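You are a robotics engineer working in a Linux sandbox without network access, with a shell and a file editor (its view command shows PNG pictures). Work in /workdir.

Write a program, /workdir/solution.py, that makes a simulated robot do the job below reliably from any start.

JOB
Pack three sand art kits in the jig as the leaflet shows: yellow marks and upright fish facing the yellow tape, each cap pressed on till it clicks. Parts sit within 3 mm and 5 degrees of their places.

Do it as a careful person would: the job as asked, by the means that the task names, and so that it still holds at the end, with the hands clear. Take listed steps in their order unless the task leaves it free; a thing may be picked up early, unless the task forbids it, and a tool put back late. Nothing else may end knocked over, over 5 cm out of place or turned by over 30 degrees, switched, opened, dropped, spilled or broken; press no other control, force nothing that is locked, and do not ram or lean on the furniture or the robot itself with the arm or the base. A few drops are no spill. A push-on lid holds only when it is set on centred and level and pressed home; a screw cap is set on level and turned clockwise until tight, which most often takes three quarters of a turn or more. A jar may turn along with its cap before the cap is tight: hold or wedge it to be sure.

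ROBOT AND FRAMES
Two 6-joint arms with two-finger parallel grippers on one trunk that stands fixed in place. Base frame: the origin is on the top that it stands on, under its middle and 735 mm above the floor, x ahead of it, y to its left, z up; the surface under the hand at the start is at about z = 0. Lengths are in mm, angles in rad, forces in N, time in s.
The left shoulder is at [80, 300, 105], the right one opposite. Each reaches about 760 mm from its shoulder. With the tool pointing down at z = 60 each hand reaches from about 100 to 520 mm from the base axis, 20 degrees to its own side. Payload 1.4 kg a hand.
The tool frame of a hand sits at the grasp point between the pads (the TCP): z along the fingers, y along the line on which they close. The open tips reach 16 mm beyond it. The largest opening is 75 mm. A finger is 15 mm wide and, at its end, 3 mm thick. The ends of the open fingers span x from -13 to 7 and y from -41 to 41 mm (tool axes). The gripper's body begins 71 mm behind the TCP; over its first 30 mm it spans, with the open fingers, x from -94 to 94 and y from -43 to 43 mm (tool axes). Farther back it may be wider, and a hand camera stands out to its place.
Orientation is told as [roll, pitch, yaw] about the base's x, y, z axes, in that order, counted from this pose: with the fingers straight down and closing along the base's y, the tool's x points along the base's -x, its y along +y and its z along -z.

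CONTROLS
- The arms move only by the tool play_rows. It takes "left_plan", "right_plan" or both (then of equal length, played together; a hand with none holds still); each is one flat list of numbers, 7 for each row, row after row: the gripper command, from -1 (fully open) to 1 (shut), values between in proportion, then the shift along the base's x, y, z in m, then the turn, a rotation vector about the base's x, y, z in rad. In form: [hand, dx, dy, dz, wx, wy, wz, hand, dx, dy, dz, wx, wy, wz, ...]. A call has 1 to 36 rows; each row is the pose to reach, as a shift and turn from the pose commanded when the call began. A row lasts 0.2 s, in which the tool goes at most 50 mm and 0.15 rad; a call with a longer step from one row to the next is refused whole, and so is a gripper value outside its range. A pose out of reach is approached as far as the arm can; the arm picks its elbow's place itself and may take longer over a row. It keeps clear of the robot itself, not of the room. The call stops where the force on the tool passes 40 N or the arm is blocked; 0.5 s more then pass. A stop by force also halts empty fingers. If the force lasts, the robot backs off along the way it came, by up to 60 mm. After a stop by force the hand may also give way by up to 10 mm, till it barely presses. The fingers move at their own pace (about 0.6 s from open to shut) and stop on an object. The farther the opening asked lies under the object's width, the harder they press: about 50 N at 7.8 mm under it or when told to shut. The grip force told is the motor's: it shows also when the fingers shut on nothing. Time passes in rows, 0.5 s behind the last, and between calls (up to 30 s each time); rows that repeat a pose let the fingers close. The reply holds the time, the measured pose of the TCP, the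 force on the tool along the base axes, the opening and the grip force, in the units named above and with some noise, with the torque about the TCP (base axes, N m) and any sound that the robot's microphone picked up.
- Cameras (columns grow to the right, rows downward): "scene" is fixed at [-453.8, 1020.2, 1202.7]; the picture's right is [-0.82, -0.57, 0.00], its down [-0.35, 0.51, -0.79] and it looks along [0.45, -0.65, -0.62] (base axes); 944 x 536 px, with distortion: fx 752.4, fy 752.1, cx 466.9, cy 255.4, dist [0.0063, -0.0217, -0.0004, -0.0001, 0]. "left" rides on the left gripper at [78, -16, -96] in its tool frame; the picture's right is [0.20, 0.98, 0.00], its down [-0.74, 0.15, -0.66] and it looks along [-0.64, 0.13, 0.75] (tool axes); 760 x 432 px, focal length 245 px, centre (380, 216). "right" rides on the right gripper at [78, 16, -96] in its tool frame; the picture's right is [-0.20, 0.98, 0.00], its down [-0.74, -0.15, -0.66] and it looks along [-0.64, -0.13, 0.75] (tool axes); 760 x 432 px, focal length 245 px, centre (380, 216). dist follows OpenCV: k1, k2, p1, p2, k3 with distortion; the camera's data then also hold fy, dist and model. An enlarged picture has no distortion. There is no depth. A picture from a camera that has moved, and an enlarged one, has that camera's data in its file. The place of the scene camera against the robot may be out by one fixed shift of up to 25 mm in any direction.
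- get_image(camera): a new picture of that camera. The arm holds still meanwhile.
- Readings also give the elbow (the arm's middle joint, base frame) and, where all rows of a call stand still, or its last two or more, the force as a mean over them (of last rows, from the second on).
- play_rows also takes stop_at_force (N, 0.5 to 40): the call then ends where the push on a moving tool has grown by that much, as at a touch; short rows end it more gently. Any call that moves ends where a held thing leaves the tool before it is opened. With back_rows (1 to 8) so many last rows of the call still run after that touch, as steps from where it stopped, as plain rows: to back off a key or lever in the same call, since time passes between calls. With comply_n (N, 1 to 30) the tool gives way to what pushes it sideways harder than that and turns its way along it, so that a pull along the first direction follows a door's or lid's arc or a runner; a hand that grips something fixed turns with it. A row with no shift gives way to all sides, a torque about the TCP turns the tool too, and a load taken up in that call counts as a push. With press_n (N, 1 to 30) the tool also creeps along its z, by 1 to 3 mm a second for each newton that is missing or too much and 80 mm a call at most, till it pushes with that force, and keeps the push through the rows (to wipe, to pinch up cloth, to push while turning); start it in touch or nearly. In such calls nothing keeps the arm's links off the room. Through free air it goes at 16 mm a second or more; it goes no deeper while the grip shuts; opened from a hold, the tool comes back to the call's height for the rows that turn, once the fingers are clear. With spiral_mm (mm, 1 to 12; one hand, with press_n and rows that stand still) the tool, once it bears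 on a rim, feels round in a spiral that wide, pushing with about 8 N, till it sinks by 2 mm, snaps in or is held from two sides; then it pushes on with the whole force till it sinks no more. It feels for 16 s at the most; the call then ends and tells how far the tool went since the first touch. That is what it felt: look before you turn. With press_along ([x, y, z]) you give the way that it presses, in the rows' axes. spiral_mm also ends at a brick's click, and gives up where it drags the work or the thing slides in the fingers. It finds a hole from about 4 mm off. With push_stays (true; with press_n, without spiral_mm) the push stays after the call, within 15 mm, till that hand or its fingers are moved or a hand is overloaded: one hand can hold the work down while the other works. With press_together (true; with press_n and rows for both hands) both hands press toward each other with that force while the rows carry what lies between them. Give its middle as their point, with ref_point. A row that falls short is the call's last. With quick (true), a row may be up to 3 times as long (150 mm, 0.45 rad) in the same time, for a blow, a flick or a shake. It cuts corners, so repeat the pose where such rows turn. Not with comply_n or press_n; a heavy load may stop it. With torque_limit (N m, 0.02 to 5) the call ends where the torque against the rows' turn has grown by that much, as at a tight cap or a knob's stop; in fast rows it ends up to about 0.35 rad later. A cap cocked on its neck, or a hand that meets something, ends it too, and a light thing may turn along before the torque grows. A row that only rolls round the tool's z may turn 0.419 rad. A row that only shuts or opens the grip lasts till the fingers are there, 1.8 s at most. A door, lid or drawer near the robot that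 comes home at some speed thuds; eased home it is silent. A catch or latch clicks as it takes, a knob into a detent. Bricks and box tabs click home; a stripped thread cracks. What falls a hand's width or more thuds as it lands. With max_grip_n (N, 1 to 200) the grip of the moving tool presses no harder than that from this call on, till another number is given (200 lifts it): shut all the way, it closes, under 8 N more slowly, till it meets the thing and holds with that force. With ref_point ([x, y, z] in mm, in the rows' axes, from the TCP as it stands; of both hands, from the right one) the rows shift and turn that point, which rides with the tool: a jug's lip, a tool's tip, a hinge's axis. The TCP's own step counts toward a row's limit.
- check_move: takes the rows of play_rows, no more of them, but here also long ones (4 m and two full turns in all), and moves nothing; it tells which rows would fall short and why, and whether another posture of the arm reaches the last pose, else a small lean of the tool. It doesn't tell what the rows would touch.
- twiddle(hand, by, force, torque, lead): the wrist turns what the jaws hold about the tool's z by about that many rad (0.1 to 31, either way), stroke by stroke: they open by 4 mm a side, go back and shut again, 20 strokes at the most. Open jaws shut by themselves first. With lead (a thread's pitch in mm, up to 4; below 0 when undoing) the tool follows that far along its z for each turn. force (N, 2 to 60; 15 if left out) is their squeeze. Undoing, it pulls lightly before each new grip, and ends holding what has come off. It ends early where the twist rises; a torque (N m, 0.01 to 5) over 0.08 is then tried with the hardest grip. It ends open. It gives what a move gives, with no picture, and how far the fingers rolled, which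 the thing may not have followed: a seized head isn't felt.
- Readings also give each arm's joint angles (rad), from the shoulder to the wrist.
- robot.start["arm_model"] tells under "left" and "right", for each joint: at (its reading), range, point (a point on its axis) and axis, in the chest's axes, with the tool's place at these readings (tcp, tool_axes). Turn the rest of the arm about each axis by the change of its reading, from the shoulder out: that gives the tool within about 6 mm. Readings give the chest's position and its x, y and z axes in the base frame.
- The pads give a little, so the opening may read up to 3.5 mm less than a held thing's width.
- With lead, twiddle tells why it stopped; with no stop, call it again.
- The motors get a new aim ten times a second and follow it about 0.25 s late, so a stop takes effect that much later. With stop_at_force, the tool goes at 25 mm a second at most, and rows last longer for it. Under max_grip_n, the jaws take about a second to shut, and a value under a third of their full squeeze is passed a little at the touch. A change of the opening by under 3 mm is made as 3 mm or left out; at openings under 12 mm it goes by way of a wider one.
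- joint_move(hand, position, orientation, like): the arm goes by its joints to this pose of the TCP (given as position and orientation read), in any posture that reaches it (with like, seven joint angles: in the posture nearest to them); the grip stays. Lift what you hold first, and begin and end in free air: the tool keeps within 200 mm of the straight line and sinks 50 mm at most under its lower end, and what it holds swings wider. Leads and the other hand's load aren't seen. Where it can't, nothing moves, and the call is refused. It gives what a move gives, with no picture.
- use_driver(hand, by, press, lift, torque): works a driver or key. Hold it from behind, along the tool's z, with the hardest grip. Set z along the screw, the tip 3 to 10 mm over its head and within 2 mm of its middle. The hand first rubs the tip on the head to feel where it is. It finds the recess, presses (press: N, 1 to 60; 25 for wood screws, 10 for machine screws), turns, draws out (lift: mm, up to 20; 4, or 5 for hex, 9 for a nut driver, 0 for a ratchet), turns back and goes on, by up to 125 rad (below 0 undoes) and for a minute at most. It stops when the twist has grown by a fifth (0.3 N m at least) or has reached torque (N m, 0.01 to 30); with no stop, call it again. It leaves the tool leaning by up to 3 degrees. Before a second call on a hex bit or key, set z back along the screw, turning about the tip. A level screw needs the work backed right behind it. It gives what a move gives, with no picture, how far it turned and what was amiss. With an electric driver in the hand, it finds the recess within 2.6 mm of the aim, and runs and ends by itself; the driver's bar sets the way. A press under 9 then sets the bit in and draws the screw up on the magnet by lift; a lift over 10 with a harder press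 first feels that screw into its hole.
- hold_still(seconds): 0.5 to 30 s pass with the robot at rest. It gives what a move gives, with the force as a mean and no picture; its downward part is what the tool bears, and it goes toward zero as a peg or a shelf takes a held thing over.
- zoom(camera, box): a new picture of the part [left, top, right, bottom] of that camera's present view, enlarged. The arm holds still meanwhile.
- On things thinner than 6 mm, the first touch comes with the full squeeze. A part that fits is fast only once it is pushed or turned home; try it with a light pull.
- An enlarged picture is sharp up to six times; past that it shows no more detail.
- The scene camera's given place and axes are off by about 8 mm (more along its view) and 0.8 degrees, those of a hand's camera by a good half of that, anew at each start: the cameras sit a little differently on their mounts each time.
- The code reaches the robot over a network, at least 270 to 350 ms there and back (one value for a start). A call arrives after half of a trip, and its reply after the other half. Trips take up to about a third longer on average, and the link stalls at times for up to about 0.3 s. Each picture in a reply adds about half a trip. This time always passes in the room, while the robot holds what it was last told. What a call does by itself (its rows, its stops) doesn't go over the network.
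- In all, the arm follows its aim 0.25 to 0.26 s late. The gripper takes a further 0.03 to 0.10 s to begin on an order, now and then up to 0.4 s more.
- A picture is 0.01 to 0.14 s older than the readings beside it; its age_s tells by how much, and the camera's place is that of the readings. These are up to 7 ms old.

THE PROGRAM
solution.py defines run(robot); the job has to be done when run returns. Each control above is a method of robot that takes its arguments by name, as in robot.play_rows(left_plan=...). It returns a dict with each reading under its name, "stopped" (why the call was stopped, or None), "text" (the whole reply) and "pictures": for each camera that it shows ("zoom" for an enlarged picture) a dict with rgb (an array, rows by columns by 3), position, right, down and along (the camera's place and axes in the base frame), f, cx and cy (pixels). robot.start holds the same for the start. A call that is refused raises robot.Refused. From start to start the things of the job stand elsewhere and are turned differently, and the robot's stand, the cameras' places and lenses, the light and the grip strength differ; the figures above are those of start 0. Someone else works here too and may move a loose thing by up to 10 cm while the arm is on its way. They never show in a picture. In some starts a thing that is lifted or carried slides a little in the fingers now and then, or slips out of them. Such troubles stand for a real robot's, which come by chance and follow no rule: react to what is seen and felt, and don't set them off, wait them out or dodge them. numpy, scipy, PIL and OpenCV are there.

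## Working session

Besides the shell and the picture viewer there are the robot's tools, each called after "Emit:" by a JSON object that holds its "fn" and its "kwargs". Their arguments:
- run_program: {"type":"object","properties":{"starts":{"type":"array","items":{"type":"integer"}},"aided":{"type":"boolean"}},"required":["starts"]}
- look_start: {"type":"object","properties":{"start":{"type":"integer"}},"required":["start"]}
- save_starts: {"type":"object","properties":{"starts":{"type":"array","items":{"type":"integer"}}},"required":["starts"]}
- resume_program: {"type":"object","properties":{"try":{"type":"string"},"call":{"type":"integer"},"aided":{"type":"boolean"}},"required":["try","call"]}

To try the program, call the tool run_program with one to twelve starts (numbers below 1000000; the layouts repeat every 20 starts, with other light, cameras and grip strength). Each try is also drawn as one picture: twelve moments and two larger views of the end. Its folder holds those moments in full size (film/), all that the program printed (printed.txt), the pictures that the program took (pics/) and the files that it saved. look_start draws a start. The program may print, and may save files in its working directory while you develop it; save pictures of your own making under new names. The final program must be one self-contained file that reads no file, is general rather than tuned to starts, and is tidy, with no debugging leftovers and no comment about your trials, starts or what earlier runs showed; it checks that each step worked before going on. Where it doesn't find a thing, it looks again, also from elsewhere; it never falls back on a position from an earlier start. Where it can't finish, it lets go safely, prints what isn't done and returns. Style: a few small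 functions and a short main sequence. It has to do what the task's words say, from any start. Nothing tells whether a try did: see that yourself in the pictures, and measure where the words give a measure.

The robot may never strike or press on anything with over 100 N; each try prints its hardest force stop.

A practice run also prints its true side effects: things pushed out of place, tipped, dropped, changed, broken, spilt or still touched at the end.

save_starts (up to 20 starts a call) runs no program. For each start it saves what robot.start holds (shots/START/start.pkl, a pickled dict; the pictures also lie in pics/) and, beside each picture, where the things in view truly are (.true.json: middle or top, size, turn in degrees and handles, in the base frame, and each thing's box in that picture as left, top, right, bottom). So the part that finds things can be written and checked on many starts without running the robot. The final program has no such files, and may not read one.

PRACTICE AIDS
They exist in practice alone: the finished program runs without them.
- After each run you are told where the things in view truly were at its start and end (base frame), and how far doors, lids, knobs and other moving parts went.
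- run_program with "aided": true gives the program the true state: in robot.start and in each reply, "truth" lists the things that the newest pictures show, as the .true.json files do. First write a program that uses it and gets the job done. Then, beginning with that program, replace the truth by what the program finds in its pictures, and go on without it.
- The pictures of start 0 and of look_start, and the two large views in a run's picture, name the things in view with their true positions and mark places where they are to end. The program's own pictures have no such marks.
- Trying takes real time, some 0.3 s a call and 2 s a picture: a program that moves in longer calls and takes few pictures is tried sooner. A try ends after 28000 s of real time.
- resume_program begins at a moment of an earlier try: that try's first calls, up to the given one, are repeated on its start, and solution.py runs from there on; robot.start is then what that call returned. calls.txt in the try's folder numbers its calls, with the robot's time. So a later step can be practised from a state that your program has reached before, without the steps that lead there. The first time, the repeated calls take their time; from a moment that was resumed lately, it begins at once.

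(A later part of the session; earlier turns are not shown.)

```bash
cd /workdir && sed -n 620,1180p solution.py
```

```text
        super().__init__(belief, parent, inv(mount) @ self.lens.pose, doubt)

    def picture(self, points=None):
        """A new view; with points, it is enlarged round them."""
        if points is None:
            return View(self.robot.get_image(camera=self.name)['pictures'][self.name], self)
        pixels, size = self.lens.pixels(apply(inv(self.world()), points)), self.lens.size
        half = size / 2 * np.clip(((np.ptp(pixels, axis=0) + 25) / size).max(), 0.25, 0.8)
        middle = np.clip((pixels.min(0) + pixels.max(0)) / 2, half, size - half)
        box = np.r_[middle - half, middle + half].round().astype(int).tolist()
        return View(self.robot.zoom(camera=self.name, box=box)['pictures']['zoom'], self)


# ---------------------------------------------------------------- keeping clear

FINGER_BALLS = np.array([(x, radius, z, radius) for z, radius, row in (
    (13, 3, (-3.5, 3)), (7, 3.2, (-9.5, -3, 3.5)), (0, 4, (-14, -5, 3)), (-9, 5, (-20, -9, 2)), (-20, 6.5, (-27, -13, 1)),
    (-33, 8.5, (-33, -16, -1)), (-48, 11, (-44, -23, -2)), (-68, 13, (-84, -58, -30, 3))) for x in row], float)
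BODY_BALLS = np.array([(x, y, -81, 16) for x in (-82, -56, -28, 0) for y in (-28, 0, 28)]
                      + [(-44, 0, z, 34) for z in (-115, -145, -175)], float)
CAMERA_BALLS = np.array([(83, 15, -102, 19), (58, 11, -112, 11), (36, 7, -118, 11), (12, 3, -124, 11)], float)
HAND_BOXES = np.reshape([(-12, 7, -1, 1, 6, 16), (-22, 7, -4, 4, -6, 6), (-35, 8, -11, 11, -24, -6),
                         (-52, 8, -20, 20, -48, -24), (-96, 16, -26, 26, -98, -48), (-78, -10, -8, 8, -250, -98),
                         (-10, 100, -12, 12, -135, -85)], (-1, 3, 2))
LINK_RADII = np.array([45, 42, 42, 42, 42, 42, 60, 38])
BULK = len(LINK_RADII) + len(CAMERA_BALLS) + len(BODY_BALLS)


def hand_boxes(gap):
    return HAND_BOXES + np.outer((0, 1, 0), (-1, 1)) * (gap / 2 + 3)


def hand_balls(side, gap):
    """The gripper and its camera as balls (x, y, z, radius) in the tool frame; the fingers come last."""
    finger = FINGER_BALLS + (0, gap / 2, 0, 0)
    return np.vstack([CAMERA_BALLS * (1, -side, 1, 1), BODY_BALLS, finger, finger * (1, -1, 1, 1)])


def part_balls(shape, local):
    """A held part as balls in the tool frame."""
    radius = shape.bounds[1, 1]
    grid = itertools.product(*[np.linspace(low + radius, high - radius, int((high - low) / 18) + 1)
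                               for low, high in shape.bounds])
    return np.array([(*point, radius) for point in apply(local, np.array(list(grid)))])


def arm_balls(base, joints, balls):
    """For each posture, the middles and radii of balls that cover the cranked forearm, the wrist
    and what the tool carries.  The first BULK of them leave out the fingers."""
    tool, places, axes = forward(base, joints)
    elbow, wrist, last = np.moveaxis(places[..., 2:5, :], -2, 0)
    crank = elbow + 0.23 * np.cross(wrist - elbow, axes[..., 1, :])
    motor = wrist + 40 * axes[..., 4, :] + 0.3 * (last - wrist)
    links = np.stack([elbow, *np.linspace(crank, wrist, 5), motor, last], -2)
    return np.concatenate([links, apply(tool, balls[:, :3])], -2), np.r_[LINK_RADII, balls[:, 3]]


class Obstacles:
    """Some boxes, each set with its pose, and some balls."""

    def __init__(self, things, balls=np.zeros((0, 4))):
        things = things + [(balls[:, :3, None] + (0, 0), HERE)]
        boxes = np.concatenate([boxes for boxes, _ in things])
        poses = np.concatenate([np.tile(pose, (len(boxes), 1, 1)) for boxes, pose in things])
        self.radii = np.r_[np.zeros(len(boxes) - len(balls)), balls[:, 3]].astype(np.float32)
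        self.half = (np.ptp(boxes, axis=2) / 2).astype(np.float32)
        self.into = inv(poses @ shift(*boxes.mean(2).T)).astype(np.float32)

    def distance(self, points):
        """How far each point is from the nearest of them; below zero, it's inside."""
        flat = points.reshape(-1, 3).T.astype(np.float32)
        nearest = np.full(flat.shape[1], np.inf, np.float32)
        for into, half, radius in zip(self.into, self.half, self.radii):
            out = abs(into[:3, :3] @ flat + into[:3, 3:]) - half[:, None]
            nearest = np.minimum(nearest, np.sqrt((np.maximum(out, 0) ** 2).sum(0)) + np.minimum(out.max(0), 0) - radius)
        return nearest.reshape(points.shape[:-1])

    def clearance(self, arm, joints, balls):
        """For each posture, the least room round the arm and the balls that its tool carries."""
        places = forward(arm.joints.origin(), joints)[1]
        points, radii = arm_balls(arm.joints.origin(), joints, balls)
        room = np.minimum(self.distance(points), points[..., 2]) - radii
        upper = (places[:, 2:3] - places[:, 1:2]) / UPPER_ARM
        offset = points[:, len(LINK_RADII):] - places[:, 1:2]
        own = np.linalg.norm(offset - upper * np.clip(dot(offset, upper), 0, UPPER_ARM)[..., None], axis=2)
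        ahead = dot(places[:, 4] - places[:, 0], places[:, 1] - places[:, 0]) / 20
        return np.min([room.min(1), (own - balls[:, 3] - 42).min(1), ahead - 30], 0)


def find_way(start, goal, free):
    """Postures that lead from start to goal and are all free, found by growing a tree from each end."""
    def line(a, b):
        return np.linspace(a, b, int(abs(b - a).max() / 0.03) + 2)

    def grow(tree, aim):
        path = min(tree, key=lambda path: np.linalg.norm((path[-1] - aim) * (2, 2, 2, 1, 1, 1)))
        steps = line(path[-1], aim)
        good = free(steps)
        tree.append(np.vstack([path, steps if good.all() else steps[:good.argmin() * 3 // 4]]))
        return tree[-1]

    trees, aim = [[start[None]], [goal[None]]], goal
    for attempt in range(600):
        ours = grow(trees[attempt % 2], aim)
        theirs = grow(trees[1 - attempt % 2], ours[-1])
        if np.allclose(ours[-1], theirs[-1]):
            way = np.vstack([ours, theirs[::-1]])[::1 - 2 * (attempt % 2)]
            for _ in range(60 if attempt else 0):
                a, b = np.sort(RNG.integers(-5, len(way) + 5, 2)).clip(0, len(way) - 1)
                if a < b and free(line(way[a], way[b])).all():
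                    way = np.vstack([way[:a], line(way[a], way[b]), way[b + 1:]])
            return way
        aim = np.clip(start + (goal - start) * RNG.random() + RNG.normal(size=6) * 0.7, LOWER + 0.1, UPPER - 0.1)
    raise Blocked('no free way')


# ---------------------------------------------------------------- choosing grasps

Seat = namedtuple('Seat', 'parent local depth')    # a part rests here, and is free once risen by depth
HOVER = 17


class Kind:
    """A kind of part and the grasps that suit it: poses of the tool in the part's frame."""

    def __init__(self, name, shape, force, play, tilt, grasps, turns=(0,)):
        self.name, self.shape, self.force, self.tilt = name, shape, force, tilt
        self.turns = np.array([turn('z', angle) for angle in turns])
        pose, width, cost, sees_foot = map(np.array, zip(*grasps))
        part = Obstacles([(shape.boxes, HERE)])
        body = np.vstack([CAMERA_BALLS * (1, 0, 1, 1), BODY_BALLS])
        fits = (part.distance(apply(pose, body[:, :3])) - body[:, 3]).min(1) > 3
        self.pose, self.width, self.cost, self.sees_foot = pose[fits], width[fits], cost[fits], sees_foot[fits]
        self.gap, finger = self.width + play, FINGER_BALLS[:, :3] * (1, 0, 1)
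        self.lowest = (apply(self.pose, finger)[..., 2] - FINGER_BALLS[:, 3]).min(1)
        backs = np.arange(20, 140, 5)
        gaps = part.distance(apply(self.pose[:, None] @ shift(z=-backs), finger)) - FINGER_BALLS[:, 3]
        self.standoff = backs[(gaps.min(2) > 8).argmax(1)]

    def nearest(self, pose, grasp):
        """Of the grasps as wide as this one, the one that is most like a pose of the tool."""
        return np.where(self.width == self.width[grasp], separation(self.pose, pose), np.inf).argmin()

    def sink(self, depth):
        """For each grasp, how deep it brings the part into a seat before the fingers must let go."""
        return np.minimum(depth, self.lowest - 17 if depth > 50 else np.full(len(self.pose), np.inf))

    def shares(self):
        """For each two grasps, from 0 to 1, how freely two hands can hold the part with them at once."""
        balls = np.array([hand_balls(0, gap) for gap in self.gap])
        points = np.concatenate([apply(self.pose @ shift(z=-back), balls[..., :3]) for back in (0, 30)], 1)
        radii, bulky, room = np.tile(balls[..., 3], 2), np.tile(np.arange(balls.shape[1]) < BULK - len(LINK_RADII), 2), []
        for pose, gap in zip(self.pose, self.gap):
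            hand, body = Obstacles([(hand_boxes(gap), pose)]), Obstacles([(hand_boxes(gap)[4:], pose)])
            room.append(np.minimum((hand.distance(points) - radii).min(1), (body.distance(points) - radii)[:, bulky].min(1) - 30))
        return np.clip(np.minimum(room, np.transpose(room)) / 10, 0, 1)


def upright_grasps(sides, width, half, xs, heights, best_height, cost=0):
    """Grasps from above on an upright part; for placing it, its foot should be in the camera's view."""
    for side, x, z, lean in itertools.product(sides, xs, heights, (-45, -30, -22, -15, -7, 0, 7, 15, 22, 30, 37, 45, 52, 60)):
        pose = shift(x, 0, z) @ turn('y', -lean) @ DOWN
        foot = apply(inv(pose), np.array([[-half, 0, 0]]))[0]
        yield (turn('z', side) @ pose, width, cost + abs(lean - 5) / 200 + abs(x) / 250 + abs(z - best_height) / 250,
               3 < np.degrees(np.arctan2(78 - foot[0], foot[2] + 96)) < 30.5)


def other_grasps(axes, width, points, angles, cost=0.1):
    """Grasps that close along the y of these axes, with the fingertips at these points of the part."""
    for side, point, angle in itertools.product((0, 180), points, angles):
        pose = shift(*point) @ axes @ turn('y', angle) @ turn('z', side) @ DOWN @ shift(z=-16)
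        yield pose, width, cost + max(abs(angle - np.median(angles)) - 45, 0) / 30, False


FACES, EDGES, HEIGHTS, BELOW = (0, 180), (90, 270), (52, 60, 68, 76, 88, 100), (135, 180, 225)
CASES = Kind('case', CASE, 40, 24, 5, [
    *upright_grasps(FACES, 23, 47, (-32, -16, 0, 16, 32), (88,), 88),
    *other_grasps(HERE, 19, [(0, 0, 30)], BELOW),
    *other_grasps(HERE, 19, [(17, 0, 40)], (90,)),
    *other_grasps(HERE, 19, [(-17, 0, 40)], (-90,))])
BOARDS = Kind('board', BOARD, 50, 28, 10, [
    *upright_grasps(FACES, 2, 42, (-30, 0, 30), HEIGHTS, 72),
    *other_grasps(HERE, 2, [(0, 0, 26)], BELOW)])
STRIPS = Kind('strip', STRIP, 30, 28, 10, [
    *upright_grasps(FACES, 6, 12, (0,), HEIGHTS, 72),
    *upright_grasps(EDGES, 25, 3, (0,), HEIGHTS, 72, 0.3),
    *other_grasps(HERE, 6, [(0, 0, 24)], (160, 180, 200)),
    *other_grasps(turn('z', 90), 25, [(0, -1.5, 35)], (90,), 1.5),
    *other_grasps(turn('z', 270), 25, [(0, 1.5, 35)], (90,), 1.5)])
STICKS = Kind('stick', STICK, 40, 28, 10, [
    *upright_grasps((0,), 6, 3, (0,), HEIGHTS[:5], 72),
    *other_grasps(HERE, 6, [(0, 0, 24)], (180,)),
    *other_grasps(HERE, 6, [(-1.5, 0, 35)], (90,), 1.5)], range(0, 360, 15))
CAPS = Kind('cap', CAP, 45, 14, 4, [
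    *upright_grasps(FACES, 24, 49, (-32, -16, 0, 16, 32), (28,), 28),
    *other_grasps(turn('x', 90), 32.5, [(x, 7, 16.25) for x in (-37, 37)], (-60, -30, -15, 0, 15, 30, 60)),
    *other_grasps(turn('x', 90) @ turn('z', 90), 36, [(0, 6, 42)], (-30, -15, 0), 0.2),
    *other_grasps(HERE, 24, [(24, 0, 16)], (90, 135)),
    *other_grasps(HERE, 24, [(-24, 0, 16)], (-90, -135))], (0, 180))


def entry(arm, pose, depth, sink, tilt):
    """The pose of a part that is sunk so far in its seat.  At the mouth it leans toward the arm's
    shoulder, which lets the arm reach higher; deeper in, it stands nearly upright."""
    mouth = pose[..., :3, 3] + UP * depth
    axis = np.cross(mouth - arm.joints.origin(), UP)
    angle = np.radians(tilt) * np.interp(sink, np.array([3, 12, 22, 45]) * min(depth / 25, 1), (1, 0.65, 0.3, 0.1))
    step = np.zeros(np.broadcast_shapes(axis.shape[:-1], np.shape(sink)) + (6,))
    step[..., :3], step[..., 3:] = mouth, axis / np.linalg.norm(axis, axis=-1, keepdims=True) * angle[..., None]
    return twist(step) @ shift(z=-np.asarray(sink)) @ shift(*np.moveaxis(-pose[..., :3, 3], -1, 0)) @ pose


def ease(arm, kind, pose, depth, obstacles, tilt=0):
    """For each grasp, from 0 to 1, how easily the arm takes or leaves a part at this pose with it;
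    and how the part is best taken to be turned for that."""
    pose, sink = pose @ kind.turns[:, None], kind.sink(depth)
    low, middle, high = [entry(arm, pose, depth, d, tilt) @ kind.pose for d in (sink, np.minimum(sink, 22), -HOVER)]
    back = shift(z=10) @ low if depth > 50 else low @ shift(z=-kind.standoff)
    joints, margin = arm.solve(np.stack([low, back, high, middle]))
    score = np.minimum(margin.min(0) / 0.12, 1.0) * (sink >= min(depth, 18))
    for gap in np.unique(kind.gap):
        able = (score > 0) & (kind.gap == gap)
        if able.any():
            room = obstacles.clearance(arm, joints[:3, able].reshape(-1, 6), hand_balls(arm.side, gap))
            score[able] = np.minimum(score[able], room.reshape(3, -1).min(0) / 5)
    return np.maximum(score.max(0), 0), score.argmax(0)


def best_route(kind, taking, leaving):
    """The chain of (arm, grasp) that best leads from taking a part to leaving it, and its worth.
    Both tables tell how easy that is for each arm and grasp; each further link is a hand-over."""
    def price(table):
        return np.where(table > 0.05, 1 - table, np.inf)

    ahead, links = [price(leaving) + kind.cost + 5 * ~kind.sees_foot], []
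    for _ in range(3):
        totals = price(taking) + np.array(ahead)
        if totals.min() < 0.5 * len(ahead):
            break
        options = price(kind.shares) + ahead[-1][::-1, None] + 0.5
        links.append(options.argmin(2))
        ahead.append(options.min(2) + kind.cost / 2)
    totals = price(taking) + np.array(ahead)
    count, arm, grasp = np.unravel_index(totals.argmin(), totals.shape)
    route = [(arm, grasp)]
    for link in links[:count][::-1]:
        route.append((1 - route[-1][0], link[route[-1]]))
    return totals.min(), route


def meeting(giver, taker, hold, grasp, backs, obstacles):
    """A pose in free air where one arm can hold a part out and the other can take it."""
    poses = shift(*RNG.uniform((150, -150, 200), (400, 150, 480), (5000, 3)).T)
    poses[:, :3, :3] = Rotation.random(len(poses), random_state=RNG).as_matrix()
    for size in (1, 0.6, 0.3, 0):
        solved = [arm.solve(np.stack([poses @ pose, poses @ pose @ shift(z=-back)]))
                  for arm, pose, back in zip((giver, taker), (hold, grasp), backs)]
        score = np.minimum(solved[0][1], solved[1][1]).min(0)
        best = np.argsort(-score)[:60]
        bodies = []
        for arm, (joints, _) in zip((giver, taker), solved):
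            room = obstacles.clearance(arm, joints[:, best].reshape(-1, 6), hand_balls(arm.side, 60))
            score[best] = np.minimum(score[best], room.reshape(2, -1).min(0) / 200)
< truncated lines 265-289 >
...      self.read(cell.robot.start)
        self.camera = Camera(cell.belief, cell.robot, name, self.tool, self.told, spread(HERE, 4, 0.3))

    def read(self, reply):
        self.told = shift(*reply[self.name + '_position']) @ turn('xyz', np.degrees(reply[self.name + '_orientation'])) @ DOWN
        self.gap, self.force = reply[self.name + '_finger_gap'], np.array(reply[self.name + '_contact_force'])
        joints = inverse(self.base, self.told)[0]
        self.tool.fade(np.exp(-np.linalg.norm(joints - self.joints.read)), SLOP)
        self.joints.read, self.tool.shape = joints, fingers(round(self.gap))

    def other(self):
        return self.cell.arms[self.side > 0]

    def posture(self):
        return self.joints.read + self.joints.local

    def solve(self, poses):
        """The postures for poses of the tool, and how far (rad) they keep from the arm's limits."""
        joints, slack = inverse(self.joints.origin(), poses @ inv(self.tool.local))
        read = joints - self.joints.local
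        return joints, np.minimum(np.minimum(read - LOWER, UPPER - read).min(-1), slack)

    def balls(self):
        balls = hand_balls(self.side, self.gap)
        return np.vstack([balls, part_balls(self.hold.part.shape, self.hold.part.local)]) if self.hold else balls

    def body(self):
        """The arm as an obstacle for the other one."""
        tool, places, _ = forward(self.joints.origin(), self.posture())
        links = np.column_stack(arm_balls(self.joints.origin(), self.posture(), np.zeros((0, 4))))
        return Obstacles([(hand_boxes(self.gap), tool)], np.vstack([links, np.c_[np.linspace(*places[1:3], 6), np.full(6, 45)]]))

    def gauge(self, drops=(0,)):
        """A function that tells for postures the room left to the things, and that to the other arm, which may yet drop."""
        def rooms(joints):
            points, radii = arm_balls(self.joints.origin(), joints, balls)
            apart = np.min([other.distance(points + drop * UP) - radii for drop in drops], (0, 2))
            return np.stack([obstacles.clearance(self, joints, balls), apart], 1)

        obstacles, other, balls = self.cell.obstacles(self), self.other().body(), self.balls()
        return rooms

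    def shapes(self):
        """The hand and the two long links, which may hide things from a camera."""
        _, places, axes = forward(self.joints.origin(), self.posture())
        links = shift(*places[1:3].T)
        for link, way in zip(links, np.diff(places[1:4], axis=0) / [[UPPER_ARM], [FOREARM]]):
            link[:3, :3] = np.c_[np.cross(axes[1], way), axes[1], way]
        return [(self.tool.shape, self.tool.world())] + [(LINK, link) for link in links]

    def play(self, steps, **options):
        """Plays rows (shift in mm, turn), and keeps count of how far the command leads the tool."""
        plan = np.c_[np.full(len(steps), self.grip), steps * (1e-3, 1e-3, 1e-3, 1, 1, 1)]
        reply = self.cell.robot.play_rows(**{self.name + '_plan': plan.ravel().tolist()}, **options)
        self.lead = self.lead + steps[-1, :3] + self.told[:3, 3] - reply[self.name + '_position']
        self.cell.snaps += 'snap' in str(reply.get('heard'))
        for arm in self.cell.arms:
            arm.read(reply)
        if self.hold and self.gap < self.hold.gap - max(0.6, self.hold.gap / 4):
            self.hold.part.lose()
            self.hold = None
            raise Setback('a part slipped out of the fingers')
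        if reply['stopped']:
            raise Setback(reply['stopped'])

    def push(self, way, rows):
        self.play(np.linspace(0, np.r_[way, 0, 0, 0], rows + 1)[1:])

    def relax(self):
        """Takes back the command's lead, so that the tool no longer presses."""
        self.push(-self.lead, int(np.linalg.norm(self.lead) / 10) + 1)

    def follow(self, postures, pace=40):
        """Takes the tool through some postures, by at most `pace` mm a row, and tells whether it got there."""
        poses = np.vstack([[self.told], forward(self.base, np.array(postures) - self.joints.local)[0]])
        steps = untwist(inv(poses[:-1]) @ poses[1:])
        lasts = np.maximum(np.linalg.norm(steps[:, :3], axis=1), np.linalg.norm(steps[:, 3:], axis=1) * 330) / pace
        clock = np.r_[0, np.cumsum(lasts + 1e-6)]
        place = np.interp(np.linspace(0, clock[-1], int(clock[-1]) + 2)[1:], clock, np.arange(len(poses)))
        leg = np.minimum(place.astype(int), len(steps) - 1)
        rows, origin = poses[leg] @ twist(steps[leg] * (place - leg)[:, None]), self.told
        for chunk in np.array_split(rows, len(rows) // 24 + 1):
            self.play(np.c_[chunk[:, :3, 3] - origin[:3, 3], untwist(chunk @ inv(origin))[:, 3:]])
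            origin = chunk[-1]
            if separation(origin, self.told, 150) > 28:
                return False
        return True

    def slide(self, *poses, pace=15):
        """Moves the tool straight through some poses nearby."""
        joints, margin = self.solve(np.array(poses))
        if margin.min() < -0.04 or not self.follow(joints, pace):
            raise Setback('a pose is out of reach')

    def travel(self, goal):
        """Goes to a posture, round whatever is in the way.  It gives the other arm a narrower berth
        if there is no way else, and a wider one if it is halted."""
        def free(berth, joints):
            far = np.linalg.norm(joints[:, None] - ends, axis=2)[..., None]
            needed = np.minimum(room + 30 * far, np.maximum(room - 2, 8) + (30, 2 * berth) * np.maximum(far - 0.3, 0))
            return (rooms(joints) > np.minimum(needed.min(1), (18, berth))).all(1)

        for berth in (50, 75, 100):
            ends, rooms = np.array([self.posture(), goal]), self.gauge()
            room = rooms(ends) - 1
            try:
                way = find_way(*ends, functools.partial(free, berth))
            except Blocked:
                way = find_way(*ends, functools.partial(free, berth * 0.55))
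            if self.follow(way, rooms(way).min(1).clip(12, 40)):
                return
        raise Blocked('an arm is held up')

    def reach(self, *poses):
        """Travels to the first of these poses that is easy to reach, or else to the last."""
        joints, margin = self.solve(np.array(poses))
        easy = (margin > 0.04) & (self.gauge()(joints).min(1) > 6)
        if not easy.any() and margin[-1] < -0.02:
            raise Setback('a pose is out of reach')
        self.travel(joints[easy.argmax() if easy.any() else -1])

    def park(self):
        if abs(self.posture() - REST).max() > 0.2:
            self.travel(REST)

    def viewpoint(self, point, distance, sides, tried):
        """A posture unlike those tried in which the camera sees a point well, clear of the fingers
        and at best from one of these sides."""
        obstacles, other, rooms = self.cell.obstacles(self), self.other().body(), self.gauge((0, 80))
        joints = RNG.uniform(LOWER + 0.15, UPPER - 0.15, (40000, 6))
        joints[:, 0] = np.arctan2(*(point - self.base)[1::-1]) + joints[:, 0] / 2
        for size in (0.3, 0.2, 0.1, 0):
            cameras = forward(self.joints.origin(), joints)[0] @ self.camera.local
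            sight = point - cameras[:, :3, 3]
            far = np.linalg.norm(sight, axis=1)
            x, y, z = np.einsum('nc,nck->kn', sight / far[:, None], cameras[:, :3, :3])
            flaw = (2 * x ** 2 + 5 * (y + 0.38) ** 2 + 5 * (z - 0.92) ** 2 + 8 * np.maximum(y + 0.25, 0)
                    + 1.5 * abs(np.log(far / distance)) + 2 * (sight @ np.transpose(sides)).min(1) / far
                    + 3 * sum(np.linalg.norm(joints - posture, axis=1) < 1 for posture in tried))
            best = np.argsort(flaw)[:900]
            rays = point - sight[best, None] * np.linspace(0.15, 0.9, 14)[:, None]
            view = np.minimum(obstacles.distance(rays), other.distance(rays)).min(1)
            room = rooms(joints[best])
            flaw = flaw[best] + np.clip(2 - view / 10, 0, 3) + np.maximum((35, 65) - room, 0).sum(1) / 12
            joints = joints[best[np.argsort(flaw)[:30]]]
            joints = np.vstack([joints, *(joints + RNG.normal(size=(29, 30, 6)) * size)]).clip(LOWER + 0.15, UPPER - 0.15)
        if room[flaw.argmin()].min() < 20:
            raise Blocked('no room to look from')
        return joints[0]

    def aim_at(self, point, distance, sides):
        """Brings the camera to the best viewpoint that the arm can get to."""
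        tried = []
        for _ in range(3):
            with contextlib.suppress(Blocked):
                tried.append(self.viewpoint(point, distance, sides, tried))
                return self.travel(tried[-1])
        raise Setback('no place to look from')

    def set_gap(self, gap, force=200):
        self.grip = float(np.clip(1 - 2 * gap / 75, -1, 1))
        self.play(np.zeros((1, 6)), max_grip_n=force)


# ---------------------------------------------------------------- the work place

TRUNK = np.reshape([(-150, 48, -48, 48, 0, 70), (-150, 25, -30, 30, 0, 800), (20, 100, 260, 340, 0, 130),
                    (20, 100, -340, -260, 0, 130), (-900, -130, -900, 900, 0, 900), (730, 900, -900, 900, 0, 900)], (-1, 3, 2))
LOW_AIR = np.reshape((110, 900, -900, 900, 0, 135), (1, 3, 2))


def surroundings(right, left, far):
    """Boxes for what stands round the job's things: baskets and walls beside them, the leaflet behind."""
    beside = np.reshape([(150, 900, -1999, right - 25, 0, 90), (150, 900, left + 40, 1999, 0, 80),
                         (-900, 900, -1999, right - 230, 0, 900), (-900, 900, left + 400, 1999, 0, 900)], (-1, 3, 2))
    return [(beside, HERE), (np.reshape((0, 300, right + 60, left - 120, 0, 305), (1, 3, 2)), shift(far) @ turn('y', 30))]


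def level_doubt(pose, mm, degrees, rise=0.0, tilt=0.0):
    """The doubt of a thing that may have slid and turned on the table."""
    return spread(inv(pose) @ shift(*pose[:3, 3]), (mm, mm, rise), (tilt, tilt, degrees))


def turned_round(shape, pose):
    """The pose in which a thing's main body lies just the same, but the other way round."""
    middle = shift(*apply(pose, shape.boxes[:1].mean(2))[0])
    return middle @ turn('z', 180) @ inv(middle) @ pose


def levelled(pose, like):
    """A thing's pose when it lies as in `like`, but is slid and turned on the table to where it is in `pose`."""
    change = pose @ inv(like)
    yaw = np.arctan2(change[1, 0] - change[0, 1], change[0, 0] + change[1, 1])
    return shift(*pose[:2, 3]) @ turn('z', np.degrees(yaw)) @ shift(*-like[:2, 3]) @ like


class Cell:
    """The robot and all that it knows of the table."""

    def __init__(self, robot):
        self.robot, self.belief, self.things, self.failures, self.snaps = robot, Belief(), [], [], 0
        self.keep_out = surroundings(-520, 560, 400) + surroundings(min(robot.start['right_position'][1] + 130, -200), 300, 400)
        self.arms = [Arm(self, 'left', 1), Arm(self, 'right', -1)]
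        self.scene = Camera(self.belief, robot, 'scene', None, HERE, spread(HERE, 15, 0.8))
        self.probe = Thing(self.belief, None, None, HERE, np.zeros((6, 6)))
        self.rig = list(self.belief.frames)
        self.mistrust = 0    # how far pictures and setbacks speak against what was learnt of the rig

    def forget(self):
        """Drops what was learnt of the arms and cameras, and where the jig, the rack and the tray stand."""
        for frame in self.rig:
            frame.put(*frame.first)
        for thing in self.all(JIG, RACK, TRAY):
            thing.lose()
        self.mistrust = 0

    def add(self, shape, parent=None, local=NOWHERE, doubt=np.zeros((6, 6)), depth=0):
        self.things.append(Thing(self.belief, shape, parent, local, doubt, depth))
        return self.things[-1]

    def all(self, *shapes):
        return [thing for thing in self.things if thing.shape in shapes]

    def obstacles(self, arm=None, but=()):
        """The things that a moving arm must keep clear of; with no arm given, only what stands on the table."""
        tools = [other.tool for other in self.arms if arm in (other, None)]
        boxes = [(thing.shape.boxes, thing.world()) for thing in self.things if thing not in but and thing.parent not in tools]
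        unsure = any(thing.lost() for thing in self.things) and arm and arm.told[2, 3] > 170
        return Obstacles(boxes + [(TRUNK, HERE)] + self.keep_out + [(LOW_AIR, HERE)] * bool(unsure))

    def riders(self, thing):
        return [(rider.shape, inv(thing.world()) @ rider.world()) for rider in self.things if rider.rides(thing)]

    def others(self, thing):
        """All that a picture may show besides a thing and its riders."""
        others = [(other.shape, other.world()) for other in self.things if other is not thing and not other.rides(thing)]
        return others + [shape for arm in self.arms for shape in arm.shapes()[arm.tool is thing:]]

    def measure(self, view, thing, stand_in=None, tries=3):
        """Fits a thing to a view, near to where it, or a stand-in, is believed to be."""
        view.pose, frame = view.camera.world(), stand_in or thing
        doubt = self.belief.doubt(frame, view.camera)
        return fit(view, thing.shape, self.riders(thing), frame.world(), self.others(thing), doubt, tries)

    def flip(self, view, part, pose):
        """The half turn, if any, by which a part truly lies otherwise than in this pose.
        Its outline is much the same either way round, but its colours are not."""
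        middle = shift(*part.shape.boxes[0].mean(1))
        flips = [middle @ turn(axis, 180) @ inv(middle) for axis in 'xyz']
        votes = [vote(view, part.shape, (pose @ flip, pose), self.others(part)) for flip in flips]
        return flips[np.argmax(votes)] if max(votes) > 0.25 else None

    def observe(self, view, thing, least=0.3):
        """Learns a thing's pose from a view, and tells whether the view shows it."""
        found = self.measure(view, thing)
        if found.merit > least:
            self.belief.learn(thing, view.camera, found)
        return found.merit > least

    def track(self, view, thing, doubt, swings=()):
        """Observes a thing that has probably stayed in place, but may have shifted within this doubt,
        and swung about its parent's y by one of these angles; gives the best fit."""
        best, swung = self.measure(view, thing), None
        least, unmoved = max(best.merit + 0.12, 0.4), best.pose
        for swing in (0, *swings):
            if best.merit < (0.5 if swing else 0.7):
                self.probe.put(thing.parent, turn('y', swing) @ thing.local, doubt)
                found = self.measure(view, thing, self.probe)
                if (found.merit > max(least + 0.1 * bool(swing), best.merit)
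                        and vote(view, thing.shape, (found.pose, unmoved), self.others(thing)) > -0.05):
                    best, swung = found, self.probe.local
        if swung is not None:
            thing.local = swung
```

```bash
cd /workdir && sed -n 1180,1480p solution.py
```

```text
            thing.local = swung
            thing.loosen(doubt)
        if best.merit > 0.25:
            self.belief.learn(thing, view.camera, best)
        return best

    def look(self, arm):
        """Takes a picture and brings the jig, rack and tray, and with them the arm, up to date."""
        view = arm.camera.picture()
        for thing in self.all(JIG, RACK, TRAY):
            thing.loosen(level_doubt(thing.world(), 0.4, 0.1))
            marks = apply(inv(arm.camera.world()) @ thing.world(), thing.shape.marks)
            doubt = np.linalg.norm(self.belief.doubt(thing, arm.camera)[:3])
            if doubt < 70 and (view.shows(marks) & (dot(marks, marks) < 600 ** 2)).mean() > 0.7:
                found = self.measure(view, thing, tries=3 + int(doubt / 6))
                if found.merit > np.interp(doubt, (10, 25), (0.45, 0.6)):
                    self.mistrust = max(self.mistrust, self.belief.learn(thing, view.camera, found))
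        return view

    def overview(self, point, arm=None):
        """A view of a place from above, by the given hand or else by the nearer one."""
        arm = arm or self.arms[int(point[1] < 0)]
        arm.other().park()
        arm.aim_at(np.r_[point[:2], 0], 350, [UP])
        view = self.look(arm)
        self.observe(view, arm.tool, 0.4)
        return view

    def find(self, view, thing, rests, area, sure):
        """Searches a view for a thing that lies anywhere in an area, and tells whether it was found.
        Only what is found for sure is learnt from; else a glimpse will do."""
        def vacant(poses):
            return taken.distance(apply(poses, thing.shape.bounds.mean(1)[None]))[..., 0] > thing.shape.bounds[1, 1] / 3

        def trial(pose, tries):
            pose = turned_round(thing.shape, pose) if pose[:3, 0] @ thing.heading < 0 else pose
            self.probe.put(None, pose, level_doubt(pose, np.ptp(thing.shape.bounds, axis=1).max() / 25, 5, *rests.uneven))
            found = self.measure(view, thing, self.probe, tries)
            return found.merit * np.sqrt(found.share) * vacant(found.pose), pose, found

        def evidence(trial):
            return trial[0] * trial[2].count ** 0.25

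        view.pose = view.camera.world()
        others = [other for other in self.things if other is not thing and (thing.depth or not other.depth)]
        taken = Obstacles([(other.shape.boxes, other.world()) for other in others] + [(TRUNK, HERE)] + self.keep_out * bool(thing.depth))
        guesses = hunt(view, thing.shape.carrying(self.riders(thing)), rests.poses, area, vacant) + [thing.world()] * (not thing.lost())
        trials = sorted([trial(pose, 1) for pose in guesses], key=evidence)
        likely = [levelled(found.pose, pose) for _, pose, found in trials[-3:]]
        trials = [trial(pose, 3) for pose in likely + [turned_round(thing.shape, pose) for pose in likely[-2:]]]
        merit, pose, found = max(trials, key=evidence, default=(0, None, None))
        if merit < rests.merit * (1 if sure else 0.65):
            return False
        if thing.depth and (flip := self.flip(view, thing, found.pose)) is not None:
            _, pose, found = trial(found.pose @ flip, 3)
        pose = pose if sure else levelled(found.pose, pose)
        thing.put(None, pose, level_doubt(pose, 60, 20, *rests.uneven))
        if sure:
            self.belief.learn(thing, view.camera, found)
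        return True


# ---------------------------------------------------------------- finding the things

TABLE_AREA = (130, 460, -560, 620)
RACK_SLOTS = ((BOARD, -50, (0.8, 1, 0.3), (1.5, 0.3, 0.8)), (STRIP, 33, (1, 1, 0.3), (2.5, 1.5, 3)), (STICK, 85, (1, 1, 0.3), (3, 3, 0)))

# How a thing may lie, give or take some mm in height and degrees in tilt, and how well it must then fit a picture.
Rests = namedtuple('Rests', 'poses uneven merit')
LEVEL, ON_TRAY = Rests([HERE], (0, 0), 0.42), Rests([shift(z=9), shift(z=21) @ turn('x', 90)], (4, 3), 0.6)


def tumbled(shape):
    """How a dropped part may have come to rest: standing, or lying and rolled any way."""
    lying = turn('y', 0 if shape is CAP else 90) @ shift(*-shape.bounds.mean(1))
    poses = [HERE] + [turn('x', roll) @ lying for roll in range(0, 360, 30 if shape is CAP else 90)]
    return Rests([shift(z=5 - apply(pose, shape.marks)[:, 2].min()) @ pose for pose in poses], (5, 10), 0.6 if shape is CAP else 0.5)


def near(thing, reach):
    return ((thing.last if thing.lost() else thing.world())[:2, 3:] + (-reach, reach)).ravel()


def park(cell):
    """Parks both arms: the one with an empty hand first, unless the other is in its way."""
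    first, second = sorted(cell.arms, key=lambda arm: bool(arm.hold))
    with contextlib.suppress(Blocked):
        first.park()
    second.park()
    first.park()


def confirm(cell, thing, rests, reach):
    """Looks from close by where a thing is believed to be, and tells whether it is within reach of that."""
    view = cell.overview(thing.world()[:2, 3])
    if thing.depth:
        view = view.camera.picture(apply(thing.world(), thing.shape.marks * 3))
    return cell.find(view, thing, rests, near(thing, reach), True)


def locate(cell, things, rests, area):
    """Searches an area for lost things, by the scene camera and then by the hands from one place after
    another.  What is glimpsed must also show in a second view from close by."""
    x0, x1, y0, y1 = area
    for attempt in range(10):
        if attempt:
            view = cell.overview(((x0 + x1) / 2, y0 + (y1 - y0) * (0.1 + 0.8 * ((attempt * 0.618 + 0.1) % 1))))
        else:
            view = cell.scene.picture(np.array(list(itertools.product((x0, x1), (y0, y1), (0, 100)))))
        for thing in [thing for thing in things if thing.lost() and cell.find(view, thing, rests, area, False)]:
            if not confirm(cell, thing, rests, 80):
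                thing.lose()
        if not any(thing.lost() for thing in things):
            return
    raise Setback('something of the job is not to be seen')


def calibrate(cell):
    """Finds the jig, the rack and the tray, and learns from them how far the arms are out.
    If the pictures contradict each other, it begins anew."""
    _, rack, tray = fixtures = cell.all(JIG, RACK, TRAY)
    for _ in range(3):
        cell.forget()
        with contextlib.suppress(Setback):
            locate(cell, fixtures, LEVEL, TABLE_AREA)
            marks = np.concatenate([apply(thing.world(), thing.shape.marks) for thing in (rack, tray)])
            cell.keep_out = surroundings(marks[:, 1].min(), marks[:, 1].max(), apply(rack.world(), RACK.marks)[:, 0].max())
            for arm in cell.arms[::-1]:
                for thing in sorted(fixtures, key=lambda thing: -arm.side * thing.world()[1, 3])[:2] * 2:
                    cell.overview(thing.world()[:2, 3], arm)
            park(cell)
            if cell.mistrust < 3.2:
                return
    if any(thing.lost() for thing in fixtures):
        raise Setback('the jig, the rack or the tray is not to be seen')


def survey(cell):
    """Finds all the things of the job."""
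    _, rack, tray = [cell.add(shape) for shape in (JIG, RACK, TRAY)]
    for y in ROWS:
        cell.add(CASE, tray, shift(58, y, 11), spread(HERE, (0.8, 0.8, 0.3), (0.5, 0.3, 0.8)), 14)
        for shape, x, mm, degrees in RACK_SLOTS:
            cell.add(shape, rack, shift(x, y, 12), spread(HERE, mm, degrees), 21.5)
    for arm in cell.arms:
        arm.follow(np.linspace(arm.posture() - (0, 0.35, 0, 0, 0, 0), REST, 20))
    calibrate(cell)
    for thing in cell.all(JIG, RACK, TRAY):
        thing.heading = thing.world()[:3, 0]
    locate(cell, [cell.add(CAP, depth=10) for _ in POCKETS], ON_TRAY, near(tray, 160))


def take_stock(cell, kind):
    """Looks anew for whatever may have been moved or dropped."""
    park(cell)
    if cell.mistrust > 6:
        calibrate(cell)
    loose = [part for part in cell.all(kind.shape) if not part.parent]
    for thing in cell.all(JIG, RACK, TRAY) + loose:
        usual = (ON_TRAY if thing.shape is CAP else tumbled(thing.shape)) if thing in loose else LEVEL
        if thing.lost() or not confirm(cell, thing, usual, 130):
            thing.lose()
            locate(cell, [thing], tumbled(thing.shape) if thing in loose else LEVEL, near(thing, 250))


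# ---------------------------------------------------------------- handling parts

def corners(thing, low=-np.inf, high=np.inf):
    """The corners of a thing, or of its slice between two heights."""
    bounds = np.vstack([thing.shape.bounds[:2], thing.shape.bounds[2].clip(low, high)])
    return apply(thing.world(), np.array(list(itertools.product(*bounds))))


def slip(part):
    """How a held part may have slid and swung between the pads."""
    return spread(inv(part.local), (5, 0.1, 7), (0.2, 7, 0.2))


def note_hold(arm, part, kind, grasp, local):
    """Notes that a part lies flat between the pads, as near to this pose in the tool's frame as that allows."""
    pose = kind.pose[grasp]
    off = untwist(local @ pose) * (1, 0, 1, 0, 1, 0)
    part.put(arm.tool, twist(off) @ inv(pose), spread(pose, (0.8, 0.3, 0.8), (0.6, 0.8, 0.6)))
    arm.hold = Hold(part, kind, grasp, arm.gap)


def watch(cell, watcher, holder, point):
    """Brings the free hand's camera to where it sees a held part side on, and finds how that sits in the fingers."""
    part, kind, grasp, _ = holder.hold
    note_hold(holder, part, kind, grasp, part.local)
    tool, before = holder.tool.world(), inv(part.local)
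    watcher.aim_at(point, 300, [0.8 * side * tool[:3, 1] + 0.6 * UP for side in (-1, 1)])
    cell.observe(cell.look(watcher), holder.tool)
    view = watcher.camera.picture(np.vstack([corners(part), tool[:3, 3] + np.r_[np.eye(3), -np.eye(3)] * 70]))
    cell.track(view, part, slip(part), (20, -20, 40, -40, 60, -60, 80, -80) if kind is CAPS else ())
    if separation(before, inv(part.local)) > 14:
        holder.hold = holder.hold._replace(grasp=kind.nearest(inv(part.local), grasp))
        raise Setback(f'a {kind.name} has slid in the fingers')


def close_in(cell, arm, kind, part, grasp, spin):
    """Brings the open fingers round a part, guided by the hand's camera.  In the other hand,
    a thin part may be seen end on and hardly show."""
    def goal(back):
        return part.world() @ spin @ kind.pose[grasp] @ shift(z=-back)

    handed, back = arm.other().hold, kind.standoff[grasp]
    for step in (back, 10):
        view = arm.camera.picture(corners(part))
        if handed:
            seen = cell.track(view, part, spread(HERE, 4, 2)).merit > 0.25 or kind in (STRIPS, STICKS)
        elif part.parent:
            seen = cell.observe(view, part, 0.2)
        else:
            found = cell.track(view, part, level_doubt(part.world(), 6, 6, 2, 2))
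            seen = found.merit > 0.25 and cell.flip(view, part, found.pose) is None
        if not seen:
            raise Setback(f'a {kind.name} is not where it was')
        if step == back and not handed and arm.solve(shift(z=part.depth + 7) @ goal(0))[1] < 0:
            raise Setback(f'a {kind.name} could not be lifted with this grasp')
        arm.slide(goal(step))
    cell.observe(arm.camera.picture(corners(part)), part)
    arm.slide(goal(4))
    arm.slide(goal(0))


def take(cell, arm, kind, part, grasp, spin):
    """Closes the fingers on a part.  If that fails, they open and draw back."""
    width, pose = kind.width[grasp], part.world() @ spin @ kind.pose[grasp]
    arm.set_gap(kind.gap[grasp])
    arm.reach(*pose @ shift(z=-kind.standoff[grasp] - np.array([25, 12, 0])))
    view, start = cell.look(arm), arm.tool.world()
    if part.parent in cell.things and not cell.observe(view, part.parent) and part.parent.shape in (RACK, TRAY):
        raise Setback(f'the holder of a {kind.name} is not where it was')
    try:
        close_in(cell, arm, kind, part, grasp, spin)
        arm.set_gap(0, kind.force)
        if not max(width - 4.5, 0.5) < arm.gap < width + 3:
            raise Setback(f'the fingers missed a {kind.name}')
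    except Setback:
        with contextlib.suppress(Setback):
            arm.set_gap(kind.gap[grasp])
        arm.slide(start)
        raise
    note_hold(arm, part, kind, grasp, inv(arm.tool.world()) @ part.world() @ spin)


def let_go(arm, way=None):
    """Opens the fingers and draws them back, by a step in the tool's frame or else till they are clear."""
    (_, kind, grasp, _), arm.hold = arm.hold, None
    arm.set_gap(kind.gap[grasp])
    arm.slide(arm.tool.world() @ (shift(z=-kind.standoff[grasp]) if way is None else way))


def lifted(cell, arm, holder, point):
    """Whether a rack or tray has come up at this point of it, along with a part that is stuck there."""
    cell.probe.put(None, holder.world(), level_doubt(holder.world(), 4, 2, 8, 5))
    view = arm.camera.picture()
    if cell.measure(view, holder).merit > 0.6:
        return False
    found = cell.measure(view, holder, cell.probe)
    return found.merit < 0.25 or (found.pose @ inv(holder.world()) @ point)[2] > point[2] + 7


def pick_up(cell, arm, kind, part, grasp, spin):
    """Takes a part and draws it straight up; if it is stuck in its holder, it is put down again."""
    holder, local, foot = part.parent, part.local, part.world()[:, 3]
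    take(cell, arm, kind, part, grasp, spin)
    start = arm.tool.world()
    for rise in np.arange(4, part.depth + HOVER + 3, 7):
        if rise < part.depth + 7 or arm.solve(shift(z=rise) @ start)[1] > 0:
            arm.slide(shift(z=rise) @ start, pace=4)
    if holder and holder.shape in (RACK, TRAY):
        holder.loosen(level_doubt(holder.world(), 1.5, 0.7))
        if lifted(cell, arm, holder, foot):
            arm.slide(start, pace=5)
            part.put(holder, local, spread(HERE, 1, 2))
            let_go(arm)
            raise Setback(f'a {kind.name} was stuck in its holder')
    if arm.solve(shift(z=part.depth + HOVER + 15) @ start)[1] > 0.03:
        arm.slide(shift(z=part.depth + HOVER + 15) @ start)


def hand_over(cell, giver, taker, grasp):
    part, kind, held, _ = giver.hold
    pose, ease = meeting(giver, taker, inv(part.local), kind.pose[grasp], kind.standoff[[held, grasp]] + 25, cell.obstacles())
    if ease < 0.03:
        kind.shares[held, grasp] /= 2
        raise Setback('the hands have no place to meet')
    taker.park()
    giver.reach(pose @ inv(part.local))
    watch(cell, taker, giver, corners(part).mean(0))
    take(cell, taker, kind, part, grasp, HERE)
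    let_go(giver, shift(z=-kind.standoff[held] - 20))


def seated(cell, view, part):
    """Finds how far down in its seat a part is, and tells whether the view agrees that it is there."""
    found = cell.track(view, part, spread(HERE, (0.5, 0.5, 15), 0.3))
    return found.merit > 0.2 or found.count < 90
```

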